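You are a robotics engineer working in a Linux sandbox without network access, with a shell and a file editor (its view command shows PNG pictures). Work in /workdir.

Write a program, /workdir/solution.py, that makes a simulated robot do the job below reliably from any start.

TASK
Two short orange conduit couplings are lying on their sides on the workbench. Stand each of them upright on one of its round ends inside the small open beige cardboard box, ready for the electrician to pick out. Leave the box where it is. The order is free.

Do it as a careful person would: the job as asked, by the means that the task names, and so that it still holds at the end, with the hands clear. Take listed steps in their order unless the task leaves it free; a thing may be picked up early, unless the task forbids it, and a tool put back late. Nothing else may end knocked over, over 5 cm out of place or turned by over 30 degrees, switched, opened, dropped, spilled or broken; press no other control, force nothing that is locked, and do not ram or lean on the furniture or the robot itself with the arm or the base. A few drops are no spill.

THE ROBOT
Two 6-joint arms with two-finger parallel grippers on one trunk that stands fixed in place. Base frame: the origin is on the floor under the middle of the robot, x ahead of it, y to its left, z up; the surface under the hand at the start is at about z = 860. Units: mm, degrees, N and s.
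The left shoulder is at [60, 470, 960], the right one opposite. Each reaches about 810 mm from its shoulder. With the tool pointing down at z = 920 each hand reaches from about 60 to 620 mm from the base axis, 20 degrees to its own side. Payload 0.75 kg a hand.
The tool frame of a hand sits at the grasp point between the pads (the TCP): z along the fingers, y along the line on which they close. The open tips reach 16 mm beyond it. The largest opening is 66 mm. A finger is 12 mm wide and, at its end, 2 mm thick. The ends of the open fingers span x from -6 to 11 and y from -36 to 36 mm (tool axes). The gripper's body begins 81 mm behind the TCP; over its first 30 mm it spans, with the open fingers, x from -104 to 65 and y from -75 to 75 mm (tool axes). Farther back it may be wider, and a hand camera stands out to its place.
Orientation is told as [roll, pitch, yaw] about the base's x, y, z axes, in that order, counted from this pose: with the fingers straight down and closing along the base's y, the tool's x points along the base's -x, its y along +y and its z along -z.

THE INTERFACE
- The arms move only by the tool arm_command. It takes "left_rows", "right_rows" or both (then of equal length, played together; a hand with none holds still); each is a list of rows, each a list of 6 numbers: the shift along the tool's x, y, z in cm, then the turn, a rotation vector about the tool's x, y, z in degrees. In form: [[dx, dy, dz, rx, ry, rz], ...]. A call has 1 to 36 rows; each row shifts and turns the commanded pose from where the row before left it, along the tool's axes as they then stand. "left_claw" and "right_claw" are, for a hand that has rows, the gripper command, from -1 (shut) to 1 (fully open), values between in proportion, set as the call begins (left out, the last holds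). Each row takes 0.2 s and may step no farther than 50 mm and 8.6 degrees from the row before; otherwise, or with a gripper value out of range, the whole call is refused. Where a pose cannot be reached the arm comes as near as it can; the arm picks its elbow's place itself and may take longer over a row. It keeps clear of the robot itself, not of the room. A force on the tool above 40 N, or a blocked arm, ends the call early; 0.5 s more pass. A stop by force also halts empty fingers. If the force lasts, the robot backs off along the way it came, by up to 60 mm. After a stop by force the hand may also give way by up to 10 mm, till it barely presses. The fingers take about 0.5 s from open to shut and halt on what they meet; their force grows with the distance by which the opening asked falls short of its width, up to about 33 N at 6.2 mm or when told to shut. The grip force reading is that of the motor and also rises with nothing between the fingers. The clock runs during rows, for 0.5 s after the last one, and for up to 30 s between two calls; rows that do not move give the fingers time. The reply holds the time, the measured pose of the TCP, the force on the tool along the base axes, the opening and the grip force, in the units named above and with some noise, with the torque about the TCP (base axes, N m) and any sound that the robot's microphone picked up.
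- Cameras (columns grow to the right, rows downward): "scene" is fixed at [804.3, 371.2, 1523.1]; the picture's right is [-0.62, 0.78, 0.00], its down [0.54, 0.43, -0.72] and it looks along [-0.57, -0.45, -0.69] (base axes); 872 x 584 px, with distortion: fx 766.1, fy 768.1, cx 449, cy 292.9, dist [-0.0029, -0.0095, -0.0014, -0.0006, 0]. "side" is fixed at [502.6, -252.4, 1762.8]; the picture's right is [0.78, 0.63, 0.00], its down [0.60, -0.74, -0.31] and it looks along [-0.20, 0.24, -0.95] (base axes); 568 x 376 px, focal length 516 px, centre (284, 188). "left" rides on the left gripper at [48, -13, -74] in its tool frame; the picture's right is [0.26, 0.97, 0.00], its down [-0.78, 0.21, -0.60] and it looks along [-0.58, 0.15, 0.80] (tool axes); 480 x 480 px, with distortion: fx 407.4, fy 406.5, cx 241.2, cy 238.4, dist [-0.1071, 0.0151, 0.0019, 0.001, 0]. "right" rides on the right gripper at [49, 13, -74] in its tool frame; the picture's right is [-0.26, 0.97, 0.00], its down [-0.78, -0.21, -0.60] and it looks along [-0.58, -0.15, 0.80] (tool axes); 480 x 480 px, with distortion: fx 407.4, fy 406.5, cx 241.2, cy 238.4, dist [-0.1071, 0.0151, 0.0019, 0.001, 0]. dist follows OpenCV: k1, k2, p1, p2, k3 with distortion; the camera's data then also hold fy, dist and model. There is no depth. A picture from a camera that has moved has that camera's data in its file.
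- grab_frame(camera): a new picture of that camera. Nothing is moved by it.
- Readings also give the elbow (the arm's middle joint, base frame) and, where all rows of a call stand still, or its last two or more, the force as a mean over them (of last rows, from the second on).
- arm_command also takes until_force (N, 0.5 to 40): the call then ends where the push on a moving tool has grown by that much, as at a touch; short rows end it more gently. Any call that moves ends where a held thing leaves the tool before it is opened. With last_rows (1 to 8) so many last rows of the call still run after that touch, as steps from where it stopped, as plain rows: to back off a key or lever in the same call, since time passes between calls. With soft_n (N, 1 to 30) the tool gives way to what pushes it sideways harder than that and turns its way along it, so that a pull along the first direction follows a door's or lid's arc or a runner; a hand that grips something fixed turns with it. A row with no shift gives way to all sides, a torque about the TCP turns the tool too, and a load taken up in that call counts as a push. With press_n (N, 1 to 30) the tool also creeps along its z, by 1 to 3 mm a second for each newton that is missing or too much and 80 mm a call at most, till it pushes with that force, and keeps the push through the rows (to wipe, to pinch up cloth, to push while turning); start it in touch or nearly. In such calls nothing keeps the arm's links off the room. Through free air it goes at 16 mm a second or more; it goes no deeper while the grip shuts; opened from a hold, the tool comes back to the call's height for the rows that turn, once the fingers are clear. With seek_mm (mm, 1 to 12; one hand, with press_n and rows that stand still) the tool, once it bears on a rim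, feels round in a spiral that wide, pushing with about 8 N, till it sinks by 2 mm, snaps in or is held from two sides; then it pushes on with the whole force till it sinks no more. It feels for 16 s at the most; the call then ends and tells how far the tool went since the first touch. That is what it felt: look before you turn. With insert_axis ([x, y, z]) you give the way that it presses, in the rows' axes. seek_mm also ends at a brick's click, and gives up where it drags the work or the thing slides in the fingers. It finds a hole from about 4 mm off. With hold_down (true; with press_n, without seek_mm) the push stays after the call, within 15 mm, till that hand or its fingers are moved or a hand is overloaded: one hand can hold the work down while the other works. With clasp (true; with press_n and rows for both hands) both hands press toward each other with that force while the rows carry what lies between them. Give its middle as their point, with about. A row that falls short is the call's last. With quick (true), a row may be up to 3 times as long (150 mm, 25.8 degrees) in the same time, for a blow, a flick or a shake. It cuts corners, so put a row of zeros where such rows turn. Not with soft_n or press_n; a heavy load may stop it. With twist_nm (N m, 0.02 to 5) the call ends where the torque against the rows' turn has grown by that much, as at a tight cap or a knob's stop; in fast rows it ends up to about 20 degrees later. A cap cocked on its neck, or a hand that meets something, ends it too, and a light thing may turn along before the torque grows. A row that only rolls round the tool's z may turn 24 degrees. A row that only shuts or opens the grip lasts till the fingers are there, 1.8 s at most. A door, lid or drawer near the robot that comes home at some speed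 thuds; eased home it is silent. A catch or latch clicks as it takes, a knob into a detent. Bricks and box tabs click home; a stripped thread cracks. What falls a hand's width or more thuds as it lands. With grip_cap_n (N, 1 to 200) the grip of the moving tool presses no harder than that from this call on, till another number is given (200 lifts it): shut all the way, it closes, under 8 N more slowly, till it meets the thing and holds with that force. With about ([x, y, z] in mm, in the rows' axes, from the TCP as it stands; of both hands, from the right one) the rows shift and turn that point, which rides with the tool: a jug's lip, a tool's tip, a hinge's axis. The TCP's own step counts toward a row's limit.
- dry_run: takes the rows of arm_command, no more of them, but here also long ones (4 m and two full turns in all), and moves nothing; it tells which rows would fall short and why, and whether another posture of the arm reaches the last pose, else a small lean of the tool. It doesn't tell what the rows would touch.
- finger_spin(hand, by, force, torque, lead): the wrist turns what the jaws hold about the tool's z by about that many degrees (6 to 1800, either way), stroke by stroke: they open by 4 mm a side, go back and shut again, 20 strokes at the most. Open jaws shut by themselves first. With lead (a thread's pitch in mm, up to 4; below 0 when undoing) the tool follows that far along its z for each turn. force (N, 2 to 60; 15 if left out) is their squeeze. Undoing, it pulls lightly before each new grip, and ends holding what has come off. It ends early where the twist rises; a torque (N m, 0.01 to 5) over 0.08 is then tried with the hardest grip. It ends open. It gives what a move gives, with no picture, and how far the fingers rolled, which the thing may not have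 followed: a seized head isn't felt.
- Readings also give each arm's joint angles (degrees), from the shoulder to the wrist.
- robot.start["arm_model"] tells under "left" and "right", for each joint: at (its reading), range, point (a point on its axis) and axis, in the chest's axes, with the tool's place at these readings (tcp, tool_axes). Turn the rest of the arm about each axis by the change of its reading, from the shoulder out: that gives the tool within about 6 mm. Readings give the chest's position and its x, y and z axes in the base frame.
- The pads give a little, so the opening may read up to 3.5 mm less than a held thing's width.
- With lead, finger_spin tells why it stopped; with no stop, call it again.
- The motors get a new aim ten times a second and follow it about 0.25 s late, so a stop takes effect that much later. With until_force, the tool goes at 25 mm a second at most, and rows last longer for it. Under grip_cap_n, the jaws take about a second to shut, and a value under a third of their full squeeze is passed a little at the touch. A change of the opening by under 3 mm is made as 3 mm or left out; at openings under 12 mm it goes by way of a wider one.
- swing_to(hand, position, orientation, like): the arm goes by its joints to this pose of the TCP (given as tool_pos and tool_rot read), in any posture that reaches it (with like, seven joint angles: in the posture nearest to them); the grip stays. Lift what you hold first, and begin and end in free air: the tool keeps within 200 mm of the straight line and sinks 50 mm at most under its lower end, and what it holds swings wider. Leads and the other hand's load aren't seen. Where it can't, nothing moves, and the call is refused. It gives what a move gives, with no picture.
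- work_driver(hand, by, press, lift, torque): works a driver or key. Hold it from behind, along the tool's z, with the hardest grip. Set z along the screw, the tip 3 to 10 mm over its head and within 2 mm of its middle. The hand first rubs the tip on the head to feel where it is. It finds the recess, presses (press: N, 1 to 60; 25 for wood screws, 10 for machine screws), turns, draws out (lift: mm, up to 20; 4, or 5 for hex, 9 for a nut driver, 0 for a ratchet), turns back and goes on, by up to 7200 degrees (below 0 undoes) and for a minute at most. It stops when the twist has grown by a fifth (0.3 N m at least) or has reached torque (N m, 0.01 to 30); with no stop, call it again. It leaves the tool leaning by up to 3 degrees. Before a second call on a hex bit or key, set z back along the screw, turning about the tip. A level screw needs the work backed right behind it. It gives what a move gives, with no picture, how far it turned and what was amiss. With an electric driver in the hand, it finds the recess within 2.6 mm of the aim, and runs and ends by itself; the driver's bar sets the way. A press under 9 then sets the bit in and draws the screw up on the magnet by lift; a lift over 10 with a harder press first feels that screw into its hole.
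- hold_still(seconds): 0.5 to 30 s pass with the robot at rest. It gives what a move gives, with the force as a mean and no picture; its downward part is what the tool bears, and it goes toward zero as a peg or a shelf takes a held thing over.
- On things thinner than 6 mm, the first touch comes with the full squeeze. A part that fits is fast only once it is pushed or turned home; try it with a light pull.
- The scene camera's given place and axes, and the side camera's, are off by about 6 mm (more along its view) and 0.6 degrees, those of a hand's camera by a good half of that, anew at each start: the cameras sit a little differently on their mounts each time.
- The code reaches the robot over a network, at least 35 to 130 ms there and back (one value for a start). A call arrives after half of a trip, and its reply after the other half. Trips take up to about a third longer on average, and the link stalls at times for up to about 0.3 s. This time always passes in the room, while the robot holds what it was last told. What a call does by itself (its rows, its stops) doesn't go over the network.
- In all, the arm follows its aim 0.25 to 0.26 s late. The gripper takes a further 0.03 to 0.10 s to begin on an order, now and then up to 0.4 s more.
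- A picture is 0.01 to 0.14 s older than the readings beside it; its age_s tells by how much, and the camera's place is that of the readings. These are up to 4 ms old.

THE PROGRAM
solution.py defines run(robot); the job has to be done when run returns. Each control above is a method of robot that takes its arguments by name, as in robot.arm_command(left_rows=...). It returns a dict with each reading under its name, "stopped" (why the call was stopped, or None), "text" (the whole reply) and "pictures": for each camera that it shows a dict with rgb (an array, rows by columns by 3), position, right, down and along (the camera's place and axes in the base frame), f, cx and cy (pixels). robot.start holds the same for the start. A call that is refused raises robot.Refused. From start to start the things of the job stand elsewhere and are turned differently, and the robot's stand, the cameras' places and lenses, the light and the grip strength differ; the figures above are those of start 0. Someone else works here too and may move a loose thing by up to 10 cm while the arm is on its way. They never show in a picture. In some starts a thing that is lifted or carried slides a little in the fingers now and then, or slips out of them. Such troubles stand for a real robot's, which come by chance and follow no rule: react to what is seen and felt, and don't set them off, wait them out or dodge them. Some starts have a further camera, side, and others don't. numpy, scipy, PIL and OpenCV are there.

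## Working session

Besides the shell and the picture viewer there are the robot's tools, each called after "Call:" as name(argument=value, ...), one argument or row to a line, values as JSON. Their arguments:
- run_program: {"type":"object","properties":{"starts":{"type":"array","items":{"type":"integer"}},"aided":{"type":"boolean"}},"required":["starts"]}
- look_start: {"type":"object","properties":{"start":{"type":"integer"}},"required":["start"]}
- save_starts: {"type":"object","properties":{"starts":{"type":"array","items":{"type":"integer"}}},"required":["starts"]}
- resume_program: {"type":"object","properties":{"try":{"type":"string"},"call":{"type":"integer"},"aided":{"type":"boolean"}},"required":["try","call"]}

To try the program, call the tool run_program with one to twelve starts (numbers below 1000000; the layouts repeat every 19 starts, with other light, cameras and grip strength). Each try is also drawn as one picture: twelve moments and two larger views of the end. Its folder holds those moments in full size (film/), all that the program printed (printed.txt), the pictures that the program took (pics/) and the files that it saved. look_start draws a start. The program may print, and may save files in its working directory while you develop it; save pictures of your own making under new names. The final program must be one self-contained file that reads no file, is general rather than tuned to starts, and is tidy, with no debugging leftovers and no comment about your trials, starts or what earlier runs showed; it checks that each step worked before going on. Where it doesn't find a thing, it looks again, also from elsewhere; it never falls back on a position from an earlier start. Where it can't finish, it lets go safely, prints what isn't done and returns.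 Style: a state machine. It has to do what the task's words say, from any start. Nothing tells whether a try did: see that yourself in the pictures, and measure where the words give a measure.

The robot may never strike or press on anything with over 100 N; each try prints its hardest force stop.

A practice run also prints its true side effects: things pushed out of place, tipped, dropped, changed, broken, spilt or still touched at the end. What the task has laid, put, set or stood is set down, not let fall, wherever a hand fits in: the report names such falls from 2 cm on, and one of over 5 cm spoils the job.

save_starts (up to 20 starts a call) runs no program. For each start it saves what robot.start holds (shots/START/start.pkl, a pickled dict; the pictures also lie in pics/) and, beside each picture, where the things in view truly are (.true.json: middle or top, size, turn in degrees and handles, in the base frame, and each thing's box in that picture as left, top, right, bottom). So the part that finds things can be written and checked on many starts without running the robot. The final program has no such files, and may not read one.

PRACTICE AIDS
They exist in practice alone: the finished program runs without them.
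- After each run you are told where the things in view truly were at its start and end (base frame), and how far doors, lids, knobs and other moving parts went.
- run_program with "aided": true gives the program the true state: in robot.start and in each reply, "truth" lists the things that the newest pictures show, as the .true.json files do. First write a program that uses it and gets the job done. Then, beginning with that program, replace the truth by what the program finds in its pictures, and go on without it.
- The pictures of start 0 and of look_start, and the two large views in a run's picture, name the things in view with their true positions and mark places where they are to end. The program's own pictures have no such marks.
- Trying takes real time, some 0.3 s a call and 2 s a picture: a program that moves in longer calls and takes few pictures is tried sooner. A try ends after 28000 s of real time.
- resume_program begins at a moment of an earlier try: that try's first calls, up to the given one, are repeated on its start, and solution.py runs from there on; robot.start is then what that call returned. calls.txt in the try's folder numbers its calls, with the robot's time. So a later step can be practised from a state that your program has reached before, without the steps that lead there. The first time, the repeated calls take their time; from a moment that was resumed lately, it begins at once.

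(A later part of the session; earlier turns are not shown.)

```bash
cd /workdir && cat src/p5_couplings.py src/p6_bench.py
```

```text
# ------------------------------------------------------- finding the couplings

def silhouette(view, coupling):
    return cv2.convexHull(view.project(coupling.rims()).astype(np.float32))[:, 0]


def beyond(polygon, pixels):
    """Signed distance of pixels from a convex polygon, positive outside."""
    edges = np.roll(polygon, -1, 0) - polygon
    normals = edges[:, ::-1] * [1, -1] / np.maximum(norm(edges), 1e-6)[:, None]
    return (pixels @ normals.T - (polygon * normals).sum(1)).max(1)


def mm_per_pixel(view, point):
    return max((point - view.t) @ view.R[:, 2], 30.0) / view.focal[0]


def covered(view, couplings, margin):
    """Mask of the picture's parts that these couplings take up."""
    mask = np.zeros(view.grey.shape, np.uint8)
    for coupling in couplings:
        if view.faces(coupling.centre, -40):
            polygon = np.rint(silhouette(view, coupling)).astype(np.int32)
            cv2.fillConvexPoly(mask, polygon, 1)
            cv2.polylines(mask, [polygon], True, 1,
                          int(2 * margin / mm_per_pixel(view, coupling.centre)) + 3)
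    return mask > 0


def outline(view, coupling, box, others):
    """The edge of the orange round a coupling, and which of its points nothing can be hiding."""
    contours, _ = cv2.findContours(view.orange.astype(np.uint8), cv2.RETR_EXTERNAL,
                                   cv2.CHAIN_APPROX_NONE)
    pixels = np.vstack([np.zeros((0, 2), int)] + [c[:, 0] for c in contours if len(c) > 12])
    near = covered(view, [coupling], 7.0) & ~covered(view, others, 1.0)
    pixels = pixels[near[pixels[:, 1], pixels[:, 0]]]
    pixels = pixels[::len(pixels) // 70 + 1]
    if len(pixels) < 10:
        return None
    light = np.pad(view.grey[1:-1, 1:-1] > DARK, 1).astype(np.uint8) | view.orange
    light[[0, -1]] = light[:, [0, -1]] = 0
    clear = cv2.erode(light, np.ones((7, 7)))[pixels[:, 1], pixels[:, 0]] > 0
    if box:
        depth = (coupling.centre - view.t) @ view.R[:, 2]
        points = view.t + view.rays(pixels) @ view.R.T * depth
        clear &= ~box.hides(view.t, points - 6 * UP)
    return pixels, clear


def fit_coupling(make, start, views, box=None, others=(), spread=None):
    """Fit make(x) to the orange outlines; returns the coupling and what is left of the misfit."""
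    x = start = np.array(start, float)
    for softness in (3.0, 1.0):
        edges = [(view, outline(view, make(x), box, others)) for view in views
                 if view.faces(make(x).centre, -40)]
        edges = [(view, *edge) for view, edge in edges if edge]
        if not edges:
            return make(x), np.inf

        def misfit(x):
            coupling, parts = make(x), []
            for view, pixels, clear in edges:
                scale = mm_per_pixel(view, coupling.centre)
                off = (beyond(silhouette(view, coupling), pixels) + EDGE_PIXELS) * scale
                loss = np.log1p((off / softness / np.hypot(0.7 * scale, 0.45)) ** 2)
                parts.append(np.sign(off) * np.sqrt(loss * np.where(clear | (off > 0), 1, 0.08)))
            return np.concatenate(parts + ([] if spread is None else [(x - start) / spread]))

        step = least_squares(lambda d: misfit(x + d - 100), np.full(len(x), 100.0),
                             diff_step=1e-3, xtol=1e-4, ftol=1e-3, max_nfev=25)
        x = x + step.x - 100
    return make(x), np.mean(step.fun ** 2)


def fit_resting(coupling, views, box, others):
    """Fit a coupling that lies or stands on the bench or on the floor of the box."""
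    level = FLOOR_Z if box and box.contains(coupling.centre) else BENCH_Z
    if coupling.upright:
        return fit_coupling(lambda x: standing(*x, level), coupling.centre[:2], views, box, others)
    return fit_coupling(lambda x: lying(*x, level), [*coupling.centre[:2], heading(coupling.axis)],
                        views, box, others)


def fit_free(coupling, views, box, others):
    """Fit a coupling that may lean on something."""
    across = frame_along(coupling.axis, UP)[:, :2]
    return fit_coupling(lambda x: Coupling(x[:3], from_vector(across @ x[3:]) @ coupling.axis),
                        [*coupling.centre, 0, 0], views, box, others, spread=[8, 8, 8, 20, 20])


def fit_held(grasp, view, others):
    """Where the coupling sits between the fingers, from the hand's own camera."""
    p, R = view.arm.pose(view.q)

    def make(x):
        return Coupling(grasp.centre + [x[0], 0, x[1]], turn(1, x[2]) @ grasp.axis).moved(p, R)

    fits = [fit_coupling(make, [0, 0, angle], [view], None, others, spread=[6, 6, 15])
            for angle in (0, -20, 20)]
    coupling, misfit = min(fits, key=lambda fit: fit[1])
    return coupling.seen_from(p, R), misfit


def colour_shares(points, view, box, taken):
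    """For sets of points, the shares that look orange and that plainly do not."""
    bare = view.sample(view.wood & ~taken, points)
    if box:
        bare = bare * ~box.hides(view.t, points.reshape(-1, 3)).reshape(bare.shape)
    return view.sample(view.orange & ~taken, points).mean(1), bare.mean(1)


def is_seen(coupling, views, box, others=()):
    """Whether the pictures bear out a coupling at this place."""
    shares = np.array([colour_shares(coupling.filling()[None], view, box,
                                     covered(view, others, 0.0)) for view in views])
    orange, bare = shares[..., 0].T
    LOG('    seen', np.round(orange * 100).astype(int), np.round(bare * 100).astype(int))  #DEV
    return orange.max() > 0.3 and bare.sum() < 0.12 * orange.sum()


def sightings(coupling, views):
    return sum(view.sample(view.orange, coupling.filling()[None]).mean() > 0.25 for view in views)


def is_gone(coupling, views, box):
    """Whether any picture shows bare bench where the coupling should be."""
    points = coupling.filling()[None]
    LOG('    gone?', [np.round(colour_shares(points, view, box, np.False_), 2).ravel().tolist() for view in views])  #DEV
    return any(colour_shares(points, view, box, np.False_)[1][0] > 0.15 for view in views)


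def find_couplings(views, box):
    """All couplings that the pictures show, most distinct first."""
    grid = Grid(3.0)
    found, tried = [], []
    shapes = [standing(0, 0)] + [lying(0, 0, yaw) for yaw in range(0, 180, 15)]
    shifts = np.column_stack(combinations(range(-24, 25, 4), range(-24, 25, 4), [0]))
    for _ in range(COUPLINGS + 3):
        taken = [covered(view, tried, 2.0) for view in views]
        votes = sum(view.sample(view.orange & ~mask, grid.points(BENCH_Z + height))
                    for view, mask in zip(views, taken) for height in (12, 24, 38))
        votes = cv2.GaussianBlur(votes, (0, 0), 2.5)
        if len(found) == COUPLINGS or votes.max() < 0.8:
            break
        places = np.append(grid.place(np.unravel_index(votes.argmax(), votes.shape)), 0) + shifts
        points = np.vstack([shape.filling() + places[:, None] for shape in shapes])
        shares = [colour_shares(points, view, box, mask) for view, mask in zip(views, taken)
                  if view.faces(points[0, 0], -80)]
        score = sum(orange - 1.5 * bare for orange, bare in shares)
        shape, place = divmod(score.argmax(), len(places))
        guess = shapes[shape].moved(places[place], np.eye(3))
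        guess = fit_resting(guess, views, box, found)[0]
        tried.append(guess)
        if is_seen(guess, views, box, found) or is_seen(fit_free(guess, views, box, found)[0],
                                                        views, box, found):
            found.append(guess)
    for i, coupling in enumerate(found):
        others = found[:i] + found[i + 1:]
        resting, misfit = fit_resting(coupling, views, box, others)
        leaning, least = fit_free(resting, views, box, others)
        LOG('  fit', resting, misfit, leaning, least)  #DEV
        found[i] = leaning if least < 0.6 * misfit - 0.1 else resting
    return found


# ------------------------------------------------------------------ the bench

def blurred(image, sigma):
    return cv2.GaussianBlur(image.astype(np.float32), (0, 0), sigma)


def grain_agreement(views, box, grid):
    """For each cell, how many views show wood, and how many of them show the same grain."""
    fine = Grid(grid.step / 3)
    points, masks, grains = fine.points(BENCH_Z), [], []
    corners = np.vstack([box.corners(BOX_INNER + BOX_WALL + 2, z) for z in (0, BOX_SIZE[2])])
    for view in views:
        mask = view.sample(view.wood, points) * (view.t[2] - BENCH_Z > 0.4 * norm(points - view.t))
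        shadow = view.t + (corners - view.t) * (BENCH_Z - view.t[2]) / (corners - view.t)[:, 2:]
        cells = (shadow[:, 1::-1] - fine.origin[::-1]) / fine.step
        cv2.fillConvexPoly(mask, cv2.convexHull(cells.astype(np.int32)), 0)
        mask = blurred(mask, 1.5) > 0.97
        grey = view.sample(view.grey, points) * mask
        sharp, soft = (blurred(grey, s) / (blurred(mask, s) + 1e-4) for s in (0.8, 3.0))
        grain = (sharp - soft) * mask
        masks.append(mask)
        grains.append(grain / np.sqrt(blurred(grain ** 2, 3) + 1e-5))
    total, agreeing = sum(grains), 0
    for grain, mask in zip(grains, masks):
        rest = total - grain
        power = blurred(grain ** 2, 4) * blurred(rest ** 2, 4)
        agreeing = agreeing + mask * (blurred(grain * rest, 4) > 0.45 * np.sqrt(power + 0.05))
    return sum(masks)[::3, ::3], agreeing[::3, ::3]


def within_edges(bare, grid):
    """The cells inside every long straight line at which the bare wood ends."""
    inside = np.ones(bare.shape, bool)
    for angle in np.radians(np.arange(0, 360, 1.5)):
        out = grid.x * np.cos(angle) + grid.y * np.sin(angle)
        edge = out[bare].max(initial=-np.inf)
        if (out[bare] > edge - 12).sum() * grid.step ** 2 > 8 * 200:
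            inside &= out < edge - 6
    return inside


class Bench:
    """Height map of the other things on the bench, carved by every sight of bare wood."""

    STEP, TALLEST, WOODEN_HEIGHT = 4.0, 80.0, 36.0

    def __init__(self, views, box, couplings):
        self.grid = grid = Grid(self.STEP)
        floor = grid.points(BENCH_Z)
        wooden, agreeing = grain_agreement(views, box, grid)
        disputed = (wooden >= 3) & (agreeing <= 0.5 * wooden)
        plain = ndimage.binary_opening((agreeing >= 2) & ~disputed, np.ones((3, 3)))
        under = np.min([box.distance(floor)] + [c.distance(floor) for c in couplings], 0) < 13
        top = within_edges(plain, grid)

        levels = np.arange(self.STEP / 2, self.TALLEST, self.STEP)
        voxels = np.vstack([grid.points(BENCH_Z + z) for z in levels])
        empty, witnesses = np.zeros(voxels.shape[:2], bool), 0
        for view in views:
            bare = ndimage.binary_opening(view.wood | covered(view, couplings, 1.0), np.ones((7, 7)))
            pixels = np.column_stack(combinations(*map(range, bare.shape))[::-1])
            cells = (view.on_level(pixels, BENCH_Z)[:, :2] - grid.origin) / self.STEP
            expected = ndimage.map_coordinates(top, cells.T, order=0).reshape(bare.shape)
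            verdict = view.sample(np.dstack([bare, expected & ~bare & ~view.fingers]), voxels) > 0.9
            empty |= verdict[..., 0]
            witnesses = witnesses + verdict[..., 1]
        solid = ~empty.reshape(len(levels), *top.shape)
        solid = np.logical_and.accumulate(solid) | solid & (witnesses.reshape(solid.shape) >= 2)
        solid[levels < self.WOODEN_HEIGHT] |= ndimage.binary_opening(disputed, np.ones((4, 4)))
        solid = np.logical_or.accumulate((solid & top & ~under)[::-1])[::-1]
        self.debug = wooden, agreeing, top, solid.sum(0) * self.STEP  #DEV
        solid = np.pad(solid, ((0, 6), (0, 0), (0, 0)))
        self.field = (ndimage.distance_transform_edt(~solid) - 0.5) * self.STEP
        free = ndimage.binary_closing(plain | under, iterations=3) & top & ~solid[0]
        self.room = ndimage.distance_transform_edt(free) * self.STEP

    def room_at(self, points):
        """How far the bare bench reaches round points."""
        cells = (points[:, :2] - self.grid.origin) / self.STEP
        return ndimage.map_coordinates(self.room, cells.T, order=1)

    def distance(self, points):
        """Distance from points to the other things."""
        height = (points[..., 2] - BENCH_Z) / self.STEP - 0.5
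        cells = np.moveaxis((points[..., :2] - self.grid.origin) / self.STEP, -1, 0)
        above = np.maximum(height - (len(self.field) - 1), 0) * self.STEP
        return ndimage.map_coordinates(self.field, [height, *cells], order=1, mode="nearest") + above
```

```bash
cd /workdir && cat src/p7_plan.py
```

```text
# ------------------------------------------------------------------- planning

def side_grasp(lean):
    """A coupling in the tool frame, held near its upper end, leaning from the tool's axis."""
    axis = turn(1, lean) @ -UP
    depth = np.interp(abs(lean), [40, 60], [8, 18])
    return Coupling(GRIP_POINT - (LENGTH / 2 - depth) * axis, axis)


END_GRASP = Coupling(GRIP_POINT, np.array([0.0, 1.0, 0.0]))
GRASPS = [side_grasp(sign * lean) for lean in (12, 20, 26, 31, 36, 41, 46, 51, 56, 65, 78)
          for sign in (-1, 1)] + [side_grasp(0), side_grasp(90), END_GRASP]


def held_width(grasp):
    return LENGTH if abs(grasp.axis[1]) > 0.7 else 2 * RADIUS


def centred(seen, planned):
    """A coupling between open fingers, as it will sit once they have shut on it."""
    flat = np.array([1.0, 0.0, 1.0])
    axis = planned.axis if planned is END_GRASP else seen.axis * flat / norm(seen.axis * flat)
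    return Coupling(seen.centre * flat, axis * np.sign(axis @ planned.axis))


def strain(room, least, ample):
    """The cost of a clearance: none if ample, prohibitive below the least."""
    lack = np.maximum(ample - room, 0) / (ample - least)
    return np.where(lack > 1, np.inf, 2.5 * lack ** 2)


@dataclass
class Move:
    """A tool pose at which an arm has a coupling, resting at a place, in a grasp."""
    cost: float
    arm: Arm
    grasp: Coupling
    place: Coupling
    p: np.ndarray
    R: np.ndarray

    def regripped(self, grasp):
        """The same move for a slightly different grasp."""
        slip = np.cross(grasp.axis, self.grasp.axis)
        R = self.R @ from_vector(np.degrees(slip))
        return replace(self, grasp=grasp, p=self.place.centre - R @ grasp.centre, R=R)


class Surroundings:
    """Everything that a hand has to keep clear of."""

    def __init__(self, bench=None, box=None, couplings=(), squeeze=0.0):
        self.bench, self.box, self.couplings, self.squeeze = bench, box, couplings, squeeze

    def clearances(self, arm, p, R, opening, boxed=False, held=None):
        """Least distances of hand poses to the bench top, other things, box and couplings."""
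        centres, radii = arm.shape(opening)
        if held:
            centres, radii = np.vstack([centres, held.rims()]), np.pad(radii, (0, 48))
        points = p[:, None] + centres @ transposed(R)
        height = points[..., 2] - BENCH_Z
        far = np.full(height.shape, np.inf)
        things = self.bench.distance(points) if self.bench else height - Bench.TALLEST
        box = far if not self.box else (self.box.room_inside if boxed else self.box.distance)(points)
        distances = [height, np.where(radii > 0, np.minimum(things, height - 2), things), box,
                     np.min([far] + [c.distance(points) for c in self.couplings], 0)]
        return np.array([(distance - radii).min(1) for distance in distances])

    def in_box(self, place):
        return self.box.contains(place.centre)

    def hover(self, place):
        """How far above its resting place a coupling is approached and left."""
        return UP * (60.0 if self.in_box(place) else 42.0)

    def moves(self, arm, grasp, places):
        """For each of some like places, the roomiest way to have the coupling there."""
        boxed = self.in_box(places[0])
        ahead = turn(2, self.box.yaw)[:, 0]
        frames = np.array([[frame_along(sign * place.axis, ahead if place.upright else UP)
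                            for sign in (1, -1)] for place in places])
        R = (frames[:, :, None] @ turn(2, np.arange(0, 360, 10.0))
             @ frame_along(grasp.axis, -UP).T).reshape(len(places), -1, 3, 3)
        p = np.array([place.centre for place in places])[:, None] - R @ grasp.centre
        cost = np.full(R.shape[:2], np.inf)
        k = np.nonzero((R[..., 2, 2] < -0.35) & (abs(R[..., 2, 1]) < 0.1))
        q, above = arm.solve(p[k], R[k]), arm.solve(p[k] + self.hover(places[0]), R[k])
        fits = arm.allows(q) & arm.allows(above)
        k, q, above = (k[0][fits], k[1][fits]), q[fits], above[fits]
        if len(q):
            opening = held_width(grasp) + 2 * (BOX_GAP if boxed else BENCH_GAP)
            top, things, box, couplings = self.clearances(arm, p[k], R[k], opening, boxed)
            joints = np.minimum(np.minimum(q, above) - arm.low, arm.high - np.maximum(q, above))
            cost[k] = (0.4 * strain(top, 0, 3) + strain(things, 2 - self.squeeze / 2, 16)
                       + strain(box, -3 - self.squeeze, 5 if boxed else 14)
                       + strain(couplings, -self.squeeze, 6)
                       + 0.15 * strain(joints, 0, 15).sum(1) + 0.002 * abs(q[:, 3])
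                       + 0.15 * (1 + R[k][:, 2, 2]))
        return [Move(cost[i, j], arm, grasp, places[i], p[i, j], R[i, j])
                for i, j in enumerate(cost.argmin(1))]

    def roomiest_opening(self, move):
        """The opening that leaves as much room round the fingers as between them."""
        def room(gap):
            clearances = self.clearances(move.arm, move.p[None], move.R[None], width + 2 * gap,
                                         self.in_box(move.place))
            return min(gap, clearances[1:].min() + 2.5) + 1e-3 * gap

        width = held_width(move.grasp)
        return width + 2 * max(np.arange(2.5, 10.1, 0.5), key=room)

    def route(self, arm, goal, opening, held=None):
        """A joint path to the goal, raised at the shoulder wherever something is in the way."""
        line = np.linspace(arm.q, goal, 25)
        p, R = arm.pose(line)
        count = max(norm(np.diff(p, axis=0)).sum() / 18, abs(goal - arm.q).max() / 7,
                    norm(to_vector(transposed(R[:-1]) @ R[1:])).sum() / 7)
        line = np.linspace(arm.q, goal, int(count) + 2)
        lifts = np.arange(0, 30, 0.75)[:, None] * np.eye(6)[1]
        p, R = arm.pose((line[:, None] - lifts).reshape(-1, 6))
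        room = self.clearances(arm, p, R, opening, held=held).min(0).reshape(len(line), -1)
        ends = np.minimum(np.arange(len(line)), np.arange(len(line))[::-1])
        wanted = np.minimum(min(room[0, 0], room[-1, 0]) - 1 + 4 * ends, 20)
        need = lifts[(room >= wanted[:, None]).argmax(1), 1]
        steps = abs(np.arange(len(line))[:, None] - np.arange(len(line)))
        need = (need - 1.2 * np.maximum(steps - 1, 0)).max(1)
        path = line - need[:, None] * np.eye(6)[1]
        return [*(path if need[0] else path[1:]), *([goal] if need[-1] else [])]


class Planner:
    """The cheapest chain of pick-and-place steps from any resting place into the box."""

    STEP_COST = 1.0

    def __init__(self, arms, surroundings):
        self.arms, self.around = arms, surroundings
        slots, slot_costs = self.slots()
        spots = self.spots()
        self.groups = [slots, [standing(*xy) for xy in spots],
                       [lying(*xy, yaw) for xy in spots[:16] for yaw in range(0, 180, 30)]]
        self.groups = [group for group in self.groups if group]
        self.options = [(arm, grasp) for arm in arms for grasp in GRASPS]
        costs = np.array([[move.cost for move in self.moves(*option)] for option in self.options])
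        staging = np.array([place.centre for group in self.groups for place in group])[len(slots):]
        detour = (0.001 * norm(staging[:, :2] - surroundings.box.xy)
                  + 0.3 * strain(surroundings.bench.room_at(staging), 0, 90))
        self.to_go = np.append(slot_costs, np.full(len(staging), np.inf))
        for _ in range(4):
            self.onward = self.STEP_COST + (costs + self.to_go).min(1, initial=np.inf)
            self.to_go[len(slots):] = detour + (costs + self.onward[:, None]).min(0)[len(slots):]

    def moves(self, arm, grasp):
        return [move for group in self.groups for move in self.around.moves(arm, grasp, group)]

    def spots(self):
        """Places on the bare bench, well apart, where a coupling can be set down for a new grip."""
        around = self.around
        points = Grid(12.0).points(BENCH_Z + RADIUS).reshape(-1, 3)
        room = np.min([around.bench.room_at(points), around.box.distance(points)]
                      + [c.distance(points) - 10 for c in around.couplings], 0)
        reach = np.array([norm((points - arm.shoulder)[:, :2]) for arm in self.arms])
        merit = (np.minimum(room, 70) - 0.1 * norm(points[:, :2] - around.box.xy)
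                 - 0.3 * np.maximum(reach.min(0) - 560, 0))
        usable = (room > 36) & (reach.min(0) < 700)
        spots = []
        while usable.any() and len(spots) < 30:
            spots.append(points[np.where(usable, merit, -np.inf).argmax(), :2])
            usable &= norm(points[:, :2] - spots[-1]) > 40
        return spots

    @staticmethod
    def free_slots(around):
        """Places on the box's floor, and the cost of their nearness to walls and couplings."""
        limit = BOX_INNER - RADIUS - 4
        xy = np.column_stack(combinations(np.linspace(-1, 1, 7), np.linspace(-1, 1, 5))) * limit
        points = around.box.world(np.column_stack([xy, np.full(len(xy), BOX_WALL + RADIUS)]))
        costs = 0.5 * strain((BOX_INNER - RADIUS - abs(xy)).min(1), 1, 7)
        for coupling in around.couplings:
            costs = costs + strain(coupling.distance(points) - RADIUS, 1.5, 9)
        free = np.isfinite(costs)
        return [standing(*point[:2], FLOOR_Z) for point in points[free]], costs[free]

    def slots(self):
        """Free slots; while the box is empty, each also bears the cost of the next coupling."""
        around = self.around
        slots, costs = self.free_slots(around)
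        if not any(around.in_box(coupling) for coupling in around.couplings):
            upright = [move for arm in self.arms for grasp in GRASPS if grasp.axis[2] < -0.75
                       for move in around.moves(arm, grasp, slots)]
            upright = sorted(upright, key=lambda move: move.cost)
            options = list({(move.arm, id(move.grasp)): (move.arm, move.grasp)
                            for move in upright}.values())[:3]
            for i, slot in enumerate(slots):
                then = Surroundings(around.bench, around.box, [slot], around.squeeze)
                left, tight = self.free_slots(then)
                later = [move.cost + cost for option in options if left
                         for move, cost in zip(then.moves(*option, left), tight)]
                costs[i] += min(later + [20.0])
        return slots, costs

    def pick(self, coupling, failed):
        """The grip with which to start on this coupling; those that failed on it come last."""
        moves = [self.around.moves(*option, [coupling])[0] for option in self.options]
        for move, onward in zip(moves, self.onward):
            move.cost += onward + 1.5 * sum(
                old.arm is move.arm and norm(old.p - move.p) < 12
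                and norm(to_vector(old.R.T @ move.R)) < 12 for old in failed)
        return min(moves, key=lambda move: move.cost)

    def place(self, arm, grasp):
        """Where to set down a coupling that is held like this."""
        here = arm.pose()[0]
        return min((replace(move, cost=move.cost + to_go + 0.0005 * norm(move.p - here))
                    for move, to_go in zip(self.moves(arm, grasp), self.to_go)),
                   key=lambda move: move.cost)
```

```bash
cd /workdir && cat src/p8_job.py src/dev.py
```

```text
# -------------------------------------------------------------------- the job

def shows(view, point):
    """Whether a view looks down on a point with nothing dark in the way."""
    patch = point + np.column_stack(combinations([-12, 0, 12], [-12, 0, 12], [0]))
    steep = view.t[2] - point[2] > (0.7 if view.arm else 0.4) * norm(view.t - point)
    near = not view.arm or norm(view.t - point) < 430
    return steep and near and view.sample(view.wood | view.orange, patch[None]).mean() > 0.7


class Job:
    """The state machine: each state is a method that returns the next one."""

    MOST_PICKS, MOST_SETBACKS = 16, 12
    SURVEY = ((0, 140, 320, 1), (-35, 90, 240, 0), (35, 30, 320, -1),
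              (-30, -30, 240, 1), (35, -90, 320, 0), (-20, -140, 280, -1))

    def __init__(self, robot):
        self.robot = robot
        self.arms = [Arm(robot, "left"), Arm(robot, "right")]
        self.calibration = Calibration(self.arms)
        self.active = None          # the arm that is out over the bench
        self.held = None            # the coupling in that arm's hand, in the tool frame
        self.bench = self.box = self.planner = self.move = None
        self.couplings = []         # those at rest
        self.survey_views, self.failed = [], []
        self.picks = self.setbacks = 0
        self.trouble = ""

    def run(self):
        state = self.calibrate
        while state:
            LOG('STATE', state.__name__, TRUTH(self))  #DEV
            try:
                state = state()
            except self.robot.Refused as why:
                if state == self.give_up:
                    break
                state = self.setback(f"a command was refused ({why})", self.give_up)
        done = len(self.finished()) if self.box else 0
        if done < COUPLINGS or self.trouble:
            print(f"Not done: {done} of {COUPLINGS} couplings stand in the box; {self.trouble}.")
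        else:
            print("Both couplings stand upright in the box.")

    def setback(self, trouble, state):
        LOG('SETBACK', trouble)  #DEV
        self.trouble = trouble
        self.setbacks += 1
        return state if self.setbacks < self.MOST_SETBACKS else self.give_up

    def finished(self):
        return [c for c in self.couplings if c.upright and self.box.contains(c.centre)
                and c.centre[2] < FLOOR_Z + LENGTH / 2 + 6]

    # moving

    def travel(self, arm, goal):
        """Bring one arm to a joint position, the other one being out of the way."""
        if self.active not in (None, arm):
            self.park()
        self.active = arm
        around = Surroundings(self.bench, self.box, self.couplings)
        return arm.follow(around.route(arm, goal, arm.width, self.held))

    def park(self):
        if self.active and not any(self.travel(self.active, Arm.PARKED) for _ in range(3)):
            raise self.robot.Refused("an arm is stuck")
        self.active = None

    def lower(self, move, hover):
        """Go straight down from the hovering pose, in stages; False if something is in the way."""
        arm = move.arm
        if not arm.settle(move.p + hover, move.R):
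            return False
        for height in (hover[2] - 22, 7.0):
            p = move.p + height * UP
            if not arm.slide(p, move.R) or arm.pose()[0][2] > p[2] + 6:
                LOG('   blocked', height, arm.pose()[0] - p)  #DEV
                return False
            if not arm.settle(p, move.R, weights=(1, 1, 0.3)):
                return False
        for _ in range(3):
            if not arm.slide(move.p, move.R):
                return False
            LOG('   low', arm.pose()[0] - move.p)  #DEV
            if arm.pose()[0][2] < move.p[2] + 1.0:
                break
        return arm.pose()[0][2] < move.p[2] + 4

    def rise(self, move):
        """Go straight up to the hovering height."""
        p, R = move.arm.pose()
        top = move.p + self.planner.around.hover(move.place)
        return p[2] > top[2] or move.arm.slide(np.append(p[:2], top[2]), R)

    # looking

    def scene_view(self):
        view = View(self.robot.grab_frame(camera="scene")["pictures"]["scene"])
        view.place(self.calibration.scene_error)
        return view

    def fixed_views(self):
        """A new picture of the scene camera, if that could be calibrated."""
        trusted = any(view.arm is None for view in self.calibration.trusted_views())
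        return [self.without_held(self.scene_view())] if trusted else []

    def without_held(self, view):
        if self.held:
            hidden = covered(view, [self.held.moved(*self.active.pose())], 5.0)
            view.orange, view.wood = view.orange & ~hidden, view.wood & ~hidden
        return view

    def viewpoints(self, arm, target):
        """Joint positions, lines of sight and distances from which a hand's camera sees a target."""
        azimuth, tilt, roll, distance = combinations(
            heading(target - arm.shoulder) + np.arange(-60, 61, 15), np.arange(0, 61, 10),
            np.arange(-180, 180, 15), [200, 240, 280, 320, 370])
        R = tool_axes(azimuth, tilt, roll)
        sight = R @ arm.mount[1] @ turn(0, 20 if self.held else 5)[:, 2]
        p = target - sight * distance[:, None] - R @ arm.mount[0]
        q = arm.solve(p, R)
        k = np.flatnonzero(arm.allows(q) & (sight[:, 2] < -0.62) & (q[:, 0] > 12) & (q[:, 2] > 33))
        k = k[Surroundings().clearances(arm, p[k], R[k], FULL_OPENING, held=self.held).min(0) > 22]
        return q[k], sight[k], distance[k]

    def look_from(self, arm, q):
        if not self.held and arm.width < FULL_OPENING - 3:
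            self.travel(arm, q)
            arm.open_to(FULL_OPENING)
        else:
            self.travel(arm, q)
        return self.without_held(arm.look())

    def inspect(self, point, views, count):
        """Add pictures of a point from new directions until so many views show it."""
        tried = []
        for _ in range(count + 1):
            showing = [view for view in views if shows(view, point)]
            if len(showing) >= count:
                return
            used = [(point - view.t) / norm(point - view.t) for view in showing + tried] + [UP]
            choices = []
            for arm in [self.active] if self.held else self.arms:
                q, sight, distance = self.viewpoints(arm, point)
                novelty = np.degrees(np.arccos(np.clip(sight @ np.transpose(used), -1, 1))).min(1)
                cost = (0.1 * abs(q - arm.q).max(1) - np.minimum(novelty, 38) + 0.08 * distance
                        + 300 * np.maximum(sight[:, 2] + 0.85, 0) + 18 * (arm is not self.active))
                choices += [(cost.min(), arm, q[cost.argmin()])] if len(q) else []
            if not choices:
                return
            tried.append(self.look_from(*min(choices, key=lambda choice: choice[0])[1:]))
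            views.append(tried[-1])

    def search_points(self):
        """Places all over the part of the bench within reach, nearest to the last move first."""
        points = Grid(150.0, (300, 760, -375, 380)).points(BENCH_Z).reshape(-1, 3)
        start = self.move.place.centre if self.move else points.mean(0)
        return list(points[np.argsort(norm(points - start))])

    def observe(self, views):
        """Find the box and the resting couplings, looking from as many places as it takes."""
        wanted = [coupling.centre for coupling in self.couplings]
        wanted += [self.box.middle] if self.box else []
        visited, elsewhere = [], self.search_points()
        while True:
            for point in wanted:
                self.inspect(point, views, 2)
            visited += wanted
            box = find_box(views, self.box)
            guesses = find_couplings(views, box)
            couplings = [c for c in guesses if sightings(c, views) >= 2]
            LOG('  observe', len(views), box, *guesses, len(couplings))  #DEV
            wanted = [point for point in [c.centre for c in guesses] + ([box.middle] if box else [])
                      if all(norm(point - other) > 25 for other in visited)
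                      and sum(shows(view, point) for view in views) < 2]
            if not wanted and box and len(couplings) + bool(self.held) >= COUPLINGS:
                self.box, self.couplings = box, couplings
                return True
            elsewhere = [p for p in elsewhere if sum(shows(view, p) for view in views) < 2]
            if not wanted and not elsewhere or len(views) > 40:
                self.box, self.couplings = box or self.box, couplings
                return False
            wanted = wanted or [elsewhere.pop(0)]

    def unmoved(self, views):
        """Whether these pictures still show everything where it was last seen."""
        box = find_box(views, self.box)
        if box and not self.box.near(box):
            return False
        if not box and rim_edges(self.box, views)[1].min() > 0.5 / len(views):
            return False
        return all(not is_gone(c, views, self.box) for c in self.couplings)

    def feel_and_see_grasp(self):
        """Update the held coupling's pose; returns the hand's view, or None if it is empty."""
        arm = self.active
        if abs(arm.width - held_width(self.held)) > 5:
            return None
        view = arm.look()
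        grasp, misfit = fit_held(self.held, view, self.couplings)
        LOG('  held', arm.width, self.held, grasp, misfit, TRUE_GRASP(self))  #DEV
        if np.isfinite(misfit):
            self.held = grasp
        return self.without_held(view)

    # states

    def calibrate(self):
        """Look at the bare bench from many postures, and work out the errors of arms and cameras."""
        if not self.calibration.views:
            for arm in self.arms:
                arm.anchor()
                arm.follow([np.append(arm.q[0], Arm.PARKED[1:]), Arm.PARKED])
            self.calibration.add(self.scene_view())
        cells = Grid(5.0, (240, 800, -400, 400)).points(BENCH_Z)
        wood = sum(view.sample(view.wood, cells) for view in self.calibration.views) > 0.9
        wood = ndimage.binary_erosion(wood, iterations=2)
        for arm in self.arms:
            within = norm((cells - arm.shoulder)[..., :2]) < 720
            bare = cells[within & wood if (within & wood).sum() > 400 else within]
            spread, axes = np.linalg.eigh(np.cov(bare.T))
            sideways = axes[:, 2] * np.sqrt(spread[2]) * np.sign(axes[1, 2]) * arm.side
            for twist, roll, wish, offset in self.SURVEY:
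                offset = np.roll([1, 0, -1], self.setbacks)[1 - offset]
                q, sight, distance = self.viewpoints(arm, bare.mean(0) + offset * sideways)
                cost = (abs(q[:, 3] - twist) + 0.5 * abs(q[:, 5] - roll) + 40 * sight[:, 2]
                        + 0.2 * abs(distance - wish))
                if len(q):
                    self.calibration.add(self.look_from(arm, q[cost.argmin()]))
        self.calibration.solve()
        if any(len(self.calibration.trusted_views(arm)) < 4 for arm in self.arms):
            return self.setback("the cameras could not be calibrated", self.calibrate)
        self.survey_views = self.calibration.trusted_views()
        self.box = find_box(self.survey_views)
        self.couplings = find_couplings(self.survey_views, self.box)
        return self.locate

    def locate(self):
        """Find everything in new pictures."""
        views = self.fixed_views()
        complete = self.observe(views)
        if self.bench is None:
            self.survey_views += views
        if not complete:
            self.setbacks += 3
            return self.setback("not everything could be found", self.locate)
        if len(self.finished()) == COUPLINGS:
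            return self.finish
        return self.choose if self.bench else self.map_bench

    def map_bench(self):
        """See the surroundings of box and couplings from several sides, and map them."""
        for point in [coupling.centre for coupling in self.couplings] + [self.box.middle]:
            self.inspect(point, self.survey_views, 5 + 2 * bool(self.bench))
        self.bench = Bench(self.survey_views, self.box, self.couplings)
        SAVE(self)  #DEV
        return self.choose

    def choose(self):
        """Plan the next pick."""
        if self.picks >= self.MOST_PICKS:
            return self.setback("too many grips were needed", self.give_up)
        waiting = [c for c in self.couplings if not any(c is done for done in self.finished())]
        waiting.sort(key=lambda c: (not self.box.contains(c.centre), not c.upright,
                                    norm(c.centre[:2] - self.box.xy)))
        for squeeze in (0.0, 5.0, 12.0):
            for coupling in waiting:
                others = [c for c in self.couplings if c is not coupling]
                self.planner = Planner(self.arms, Surroundings(self.bench, self.box, others, squeeze))
                self.move = self.planner.pick(coupling, self.failed)
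                if np.isfinite(self.move.cost):
                    LOG('  pick', SHOW(self.move, self.planner.around))  #DEV
                    return self.reach
        self.setbacks += 3
        return self.setback("no safe way to a coupling was found", self.map_bench)

    def reach(self):
        """Hover over the coupling and check that nothing has been moved meanwhile."""
        move, around = self.move, self.planner.around
        if not self.travel(move.arm, move.arm.solve(move.p + around.hover(move.place), move.R)):
            return self.setback("an arm was stopped on its way", self.locate)
        views = [move.arm.look()] + self.fixed_views()
        if not self.unmoved(views):
            return self.setback("things were moved", self.locate)
        move.arm.open_to(around.roomiest_opening(move))
        return self.take

    def take(self):
        """Go down round the coupling, grip it and lift it."""
        move, arm = self.move, self.move.arm
        opening = arm.width
        self.picks += 1
        if self.lower(move, self.planner.around.hover(move.place)):
            grasp = move.place.seen_from(*arm.pose())
            arm.grip()
            LOG('  gripped', arm.width, grasp)  #DEV
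            if abs(arm.width - held_width(move.grasp)) < 4.5:
                self.held = centred(grasp, move.grasp)
                self.couplings = [c for c in self.couplings if c is not move.place]
                self.rise(move)
                return self.carry
            arm.open_to(opening)
        self.failed.append(move)
        self.rise(move)
        return self.setback("a coupling could not be gripped", self.locate)

    def carry(self):
        """Bring the coupling over the best place for it, as it now sits in the hand."""
        arm = self.active
        if not self.feel_and_see_grasp():
            return self.lost
        move = self.planner.place(arm, self.held)
        if not np.isfinite(move.cost):
            return self.setback("there was no place to set a coupling down", self.put_back)
        self.move = move
        LOG('  place', SHOW(move, self.planner.around))  #DEV
        if not self.travel(arm, arm.solve(move.p + self.planner.around.hover(move.place), move.R)):
            return self.setback("an arm was stopped on its way", self.carry)
        return self.aim

    def aim(self):
        """Check the grasp and the place once more, just before going down."""
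        view = self.feel_and_see_grasp()
        if not view:
            return self.lost
        views = [view] + self.fixed_views()
        if not self.unmoved(views):
            self.observe(views)
            self.planner = Planner(self.arms, Surroundings(self.bench, self.box, self.couplings))
            return self.setback("things were moved", self.carry)
        if not self.held.near(self.move.grasp):
            return self.setback("a coupling slid in the fingers", self.carry)
        self.move = self.move.regripped(self.held)
        return self.set_down

    def set_down(self):
        """Lower the coupling until it rests, let go and draw the fingers out."""
        move, around = self.move, self.planner.around
        move = replace(move, p=move.p - 0.5 * UP)
        if not self.lower(move, around.hover(move.place)):
            self.rise(move)
            return self.setback("a coupling could not be set down", self.carry)
        LOG('  down', TRUE_GRASP(self))  #DEV
        move.arm.open_to(around.roomiest_opening(move))
        self.held = None
        self.couplings.append(move.place)
        self.rise(move)
        return self.locate

    def put_back(self):
        """Return the coupling to where it was taken from."""
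        hover = self.planner.around.hover(self.move.place)
        self.move = self.move.regripped(self.held)
        self.failed.append(self.move)
        self.travel(self.active, self.active.solve(self.move.p + hover, self.move.R))
        return self.set_down

    def lost(self):
        """The hand is empty: let the coupling come to rest, then look for it."""
        arm = self.active
        below = self.held.moved(*arm.pose()).centre
        self.held = None
        self.couplings.append(lying(*below[:2], 0))
        self.robot.hold_still(seconds=2.0)
        return self.setback("a coupling slipped out of the fingers", self.locate)

    def finish(self):
        self.park()
        self.trouble = ""

    def give_up(self):
        """Set down whatever is held and take the hands away."""
        if self.held:
            arm, self.move = self.active, self.move.regripped(self.held)
            hover = self.planner.around.hover(self.move.place)
            self.travel(arm, arm.solve(self.move.p + hover, self.move.R))
            self.lower(self.move, hover)
            arm.open_to(self.planner.around.roomiest_opening(self.move))
            self.held = None
            self.rise(self.move)
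        self.park()


def run(robot):
    Job(robot).run()
import pickle, time, traceback
np.set_printoptions(precision=1, suppress=True, linewidth=250)
_log = open('log.txt', 'w')
_t0 = time.time()
_last = {}
def _f(x):
    if isinstance(x, (float, np.floating)): return round(float(x), 2)
    if isinstance(x, Coupling): return 'C(%.1f %.1f %.1f|%.2f %.2f %.2f)' % (*x.centre, *x.axis)
    if isinstance(x, Box): return 'B(%.1f %.1f %.1f)' % (*x.xy, x.yaw)
    if isinstance(x, tuple): return '(' + ' '.join(str(_f(y)) for y in x) + ')'
    return x
def LOG(*a):
    print(f"[{_last.get('clock', 0):.0f}#{_last.get('n', 0)}]", *[_f(x) for x in a], file=_log, flush=True)
def _things():
    return [t for t in _last.get('truth') or [] if 'coupling' in t['name'] or 'open box' in t['name']]
def TRUTH(job):
    return ' '.join('%s%s y%s t%s' % (t['name'][0], [round(c) for c in t['centre']], t.get('yaw'), t.get('tilt')) for t in _things())
def TRUE_GRASP(job):
    return TRUTH(job)
def SHOW(mv, S):
    R = mv.R; op = S.roomiest_opening(mv)
    cl = S.clearances(mv.arm, mv.p[None], R[None], op, S.in_box(mv.place))[:, 0]
    kind = 'box' + str(S.box.local(mv.place.centre)[:2].round()) if S.in_box(mv.place) else ('stand' if mv.place.upright else 'lie') + str(mv.place.centre[:2].round())
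    g = mv.grasp.axis
    return f"{mv.arm.name} {'END' if abs(g[1]) > .7 else round(np.degrees(np.arctan2(-g[0], -g[2])))} {kind} tilt {np.degrees(np.arccos(-R[2,2])):.0f} op {op:.0f} cl {np.minimum(cl,99).round().astype(int)} c {mv.cost:.1f} q {mv.arm.solve(mv.p, R).round()}"
def SAVE(job):
    h = job.bench.debug[3]; im = cv2.applyColorMap((h * 3).astype(np.uint8), cv2.COLORMAP_JET); im[h == 0] = 90; im[job.bench.room > 36] = 200; im[~job.bench.debug[2]] = 0
    im = cv2.resize(im, None, fx=2, fy=2, interpolation=cv2.INTER_NEAREST)
    px = lambda p: tuple(((p[:2] - job.bench.grid.origin) / 2)[::-1].astype(int).tolist())
    cv2.polylines(im, [np.array([px(c) for c in job.box.corners(BOX_INNER + 3, 0)])], True, (255, 0, 255), 1)
    for c in job.couplings: cv2.line(im, px(c.centre - c.axis * 22), px(c.centre + c.axis * 22), (255, 0, 255), 3)
    cv2.imwrite('map.png', im)
    pickle.dump(dict(bench=job.bench, box=(job.box.xy, job.box.yaw), couplings=[(c.centre, c.axis) for c in job.couplings], errors=[a.errors for a in job.arms], scene=job.calibration.scene_error, start={k: v for k, v in job.robot.start.items()}) | dict(bench={k: (v.astype(np.float16) if k == 'field' else v) for k, v in vars(job.bench).items() if k != 'grid'}), open('world.pkl', 'wb'))
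class Spy:
    def __init__(s, robot): s._r = robot; s.start = robot.start; s.Refused = robot.Refused; s.meta = []
    def __getattr__(s, name):
        f = getattr(s._r, name)
        def call(**k):
            r = f(**k); _last['n'] = _last.get('n', 0) + 1
            for key in ('truth', 'clock'):
                if r.get(key): _last[key] = r[key]
            for n in ('left', 'right'):
                if n + '_width' in r: _last[n] = r[n + '_width']
            if name == 'grab_frame':
                pic = r['pictures'][k['camera']]
                s.meta.append(dict(n=_last['n'], camera=k['camera'], pic={a: b for a, b in pic.items() if a != 'rgb'}, width=_last.get(k['camera']), truth=r.get('truth')))
            elif 'sound' in r['text'].lower() or 'thud' in r['text']: LOG('SOUND', [l for l in r['text'].split('\n') if 'sound' in l.lower() or 'thud' in l])
            return r
        return call
_run = run
def run(robot):
    spy = Spy(robot)
    try: _run(spy)
    except Exception:
        LOG('CRASH', traceback.format_exc()); raise
    finally:
        pickle.dump(spy.meta, open('meta.pkl', 'wb')); LOG('END real', time.time() - _t0)
```

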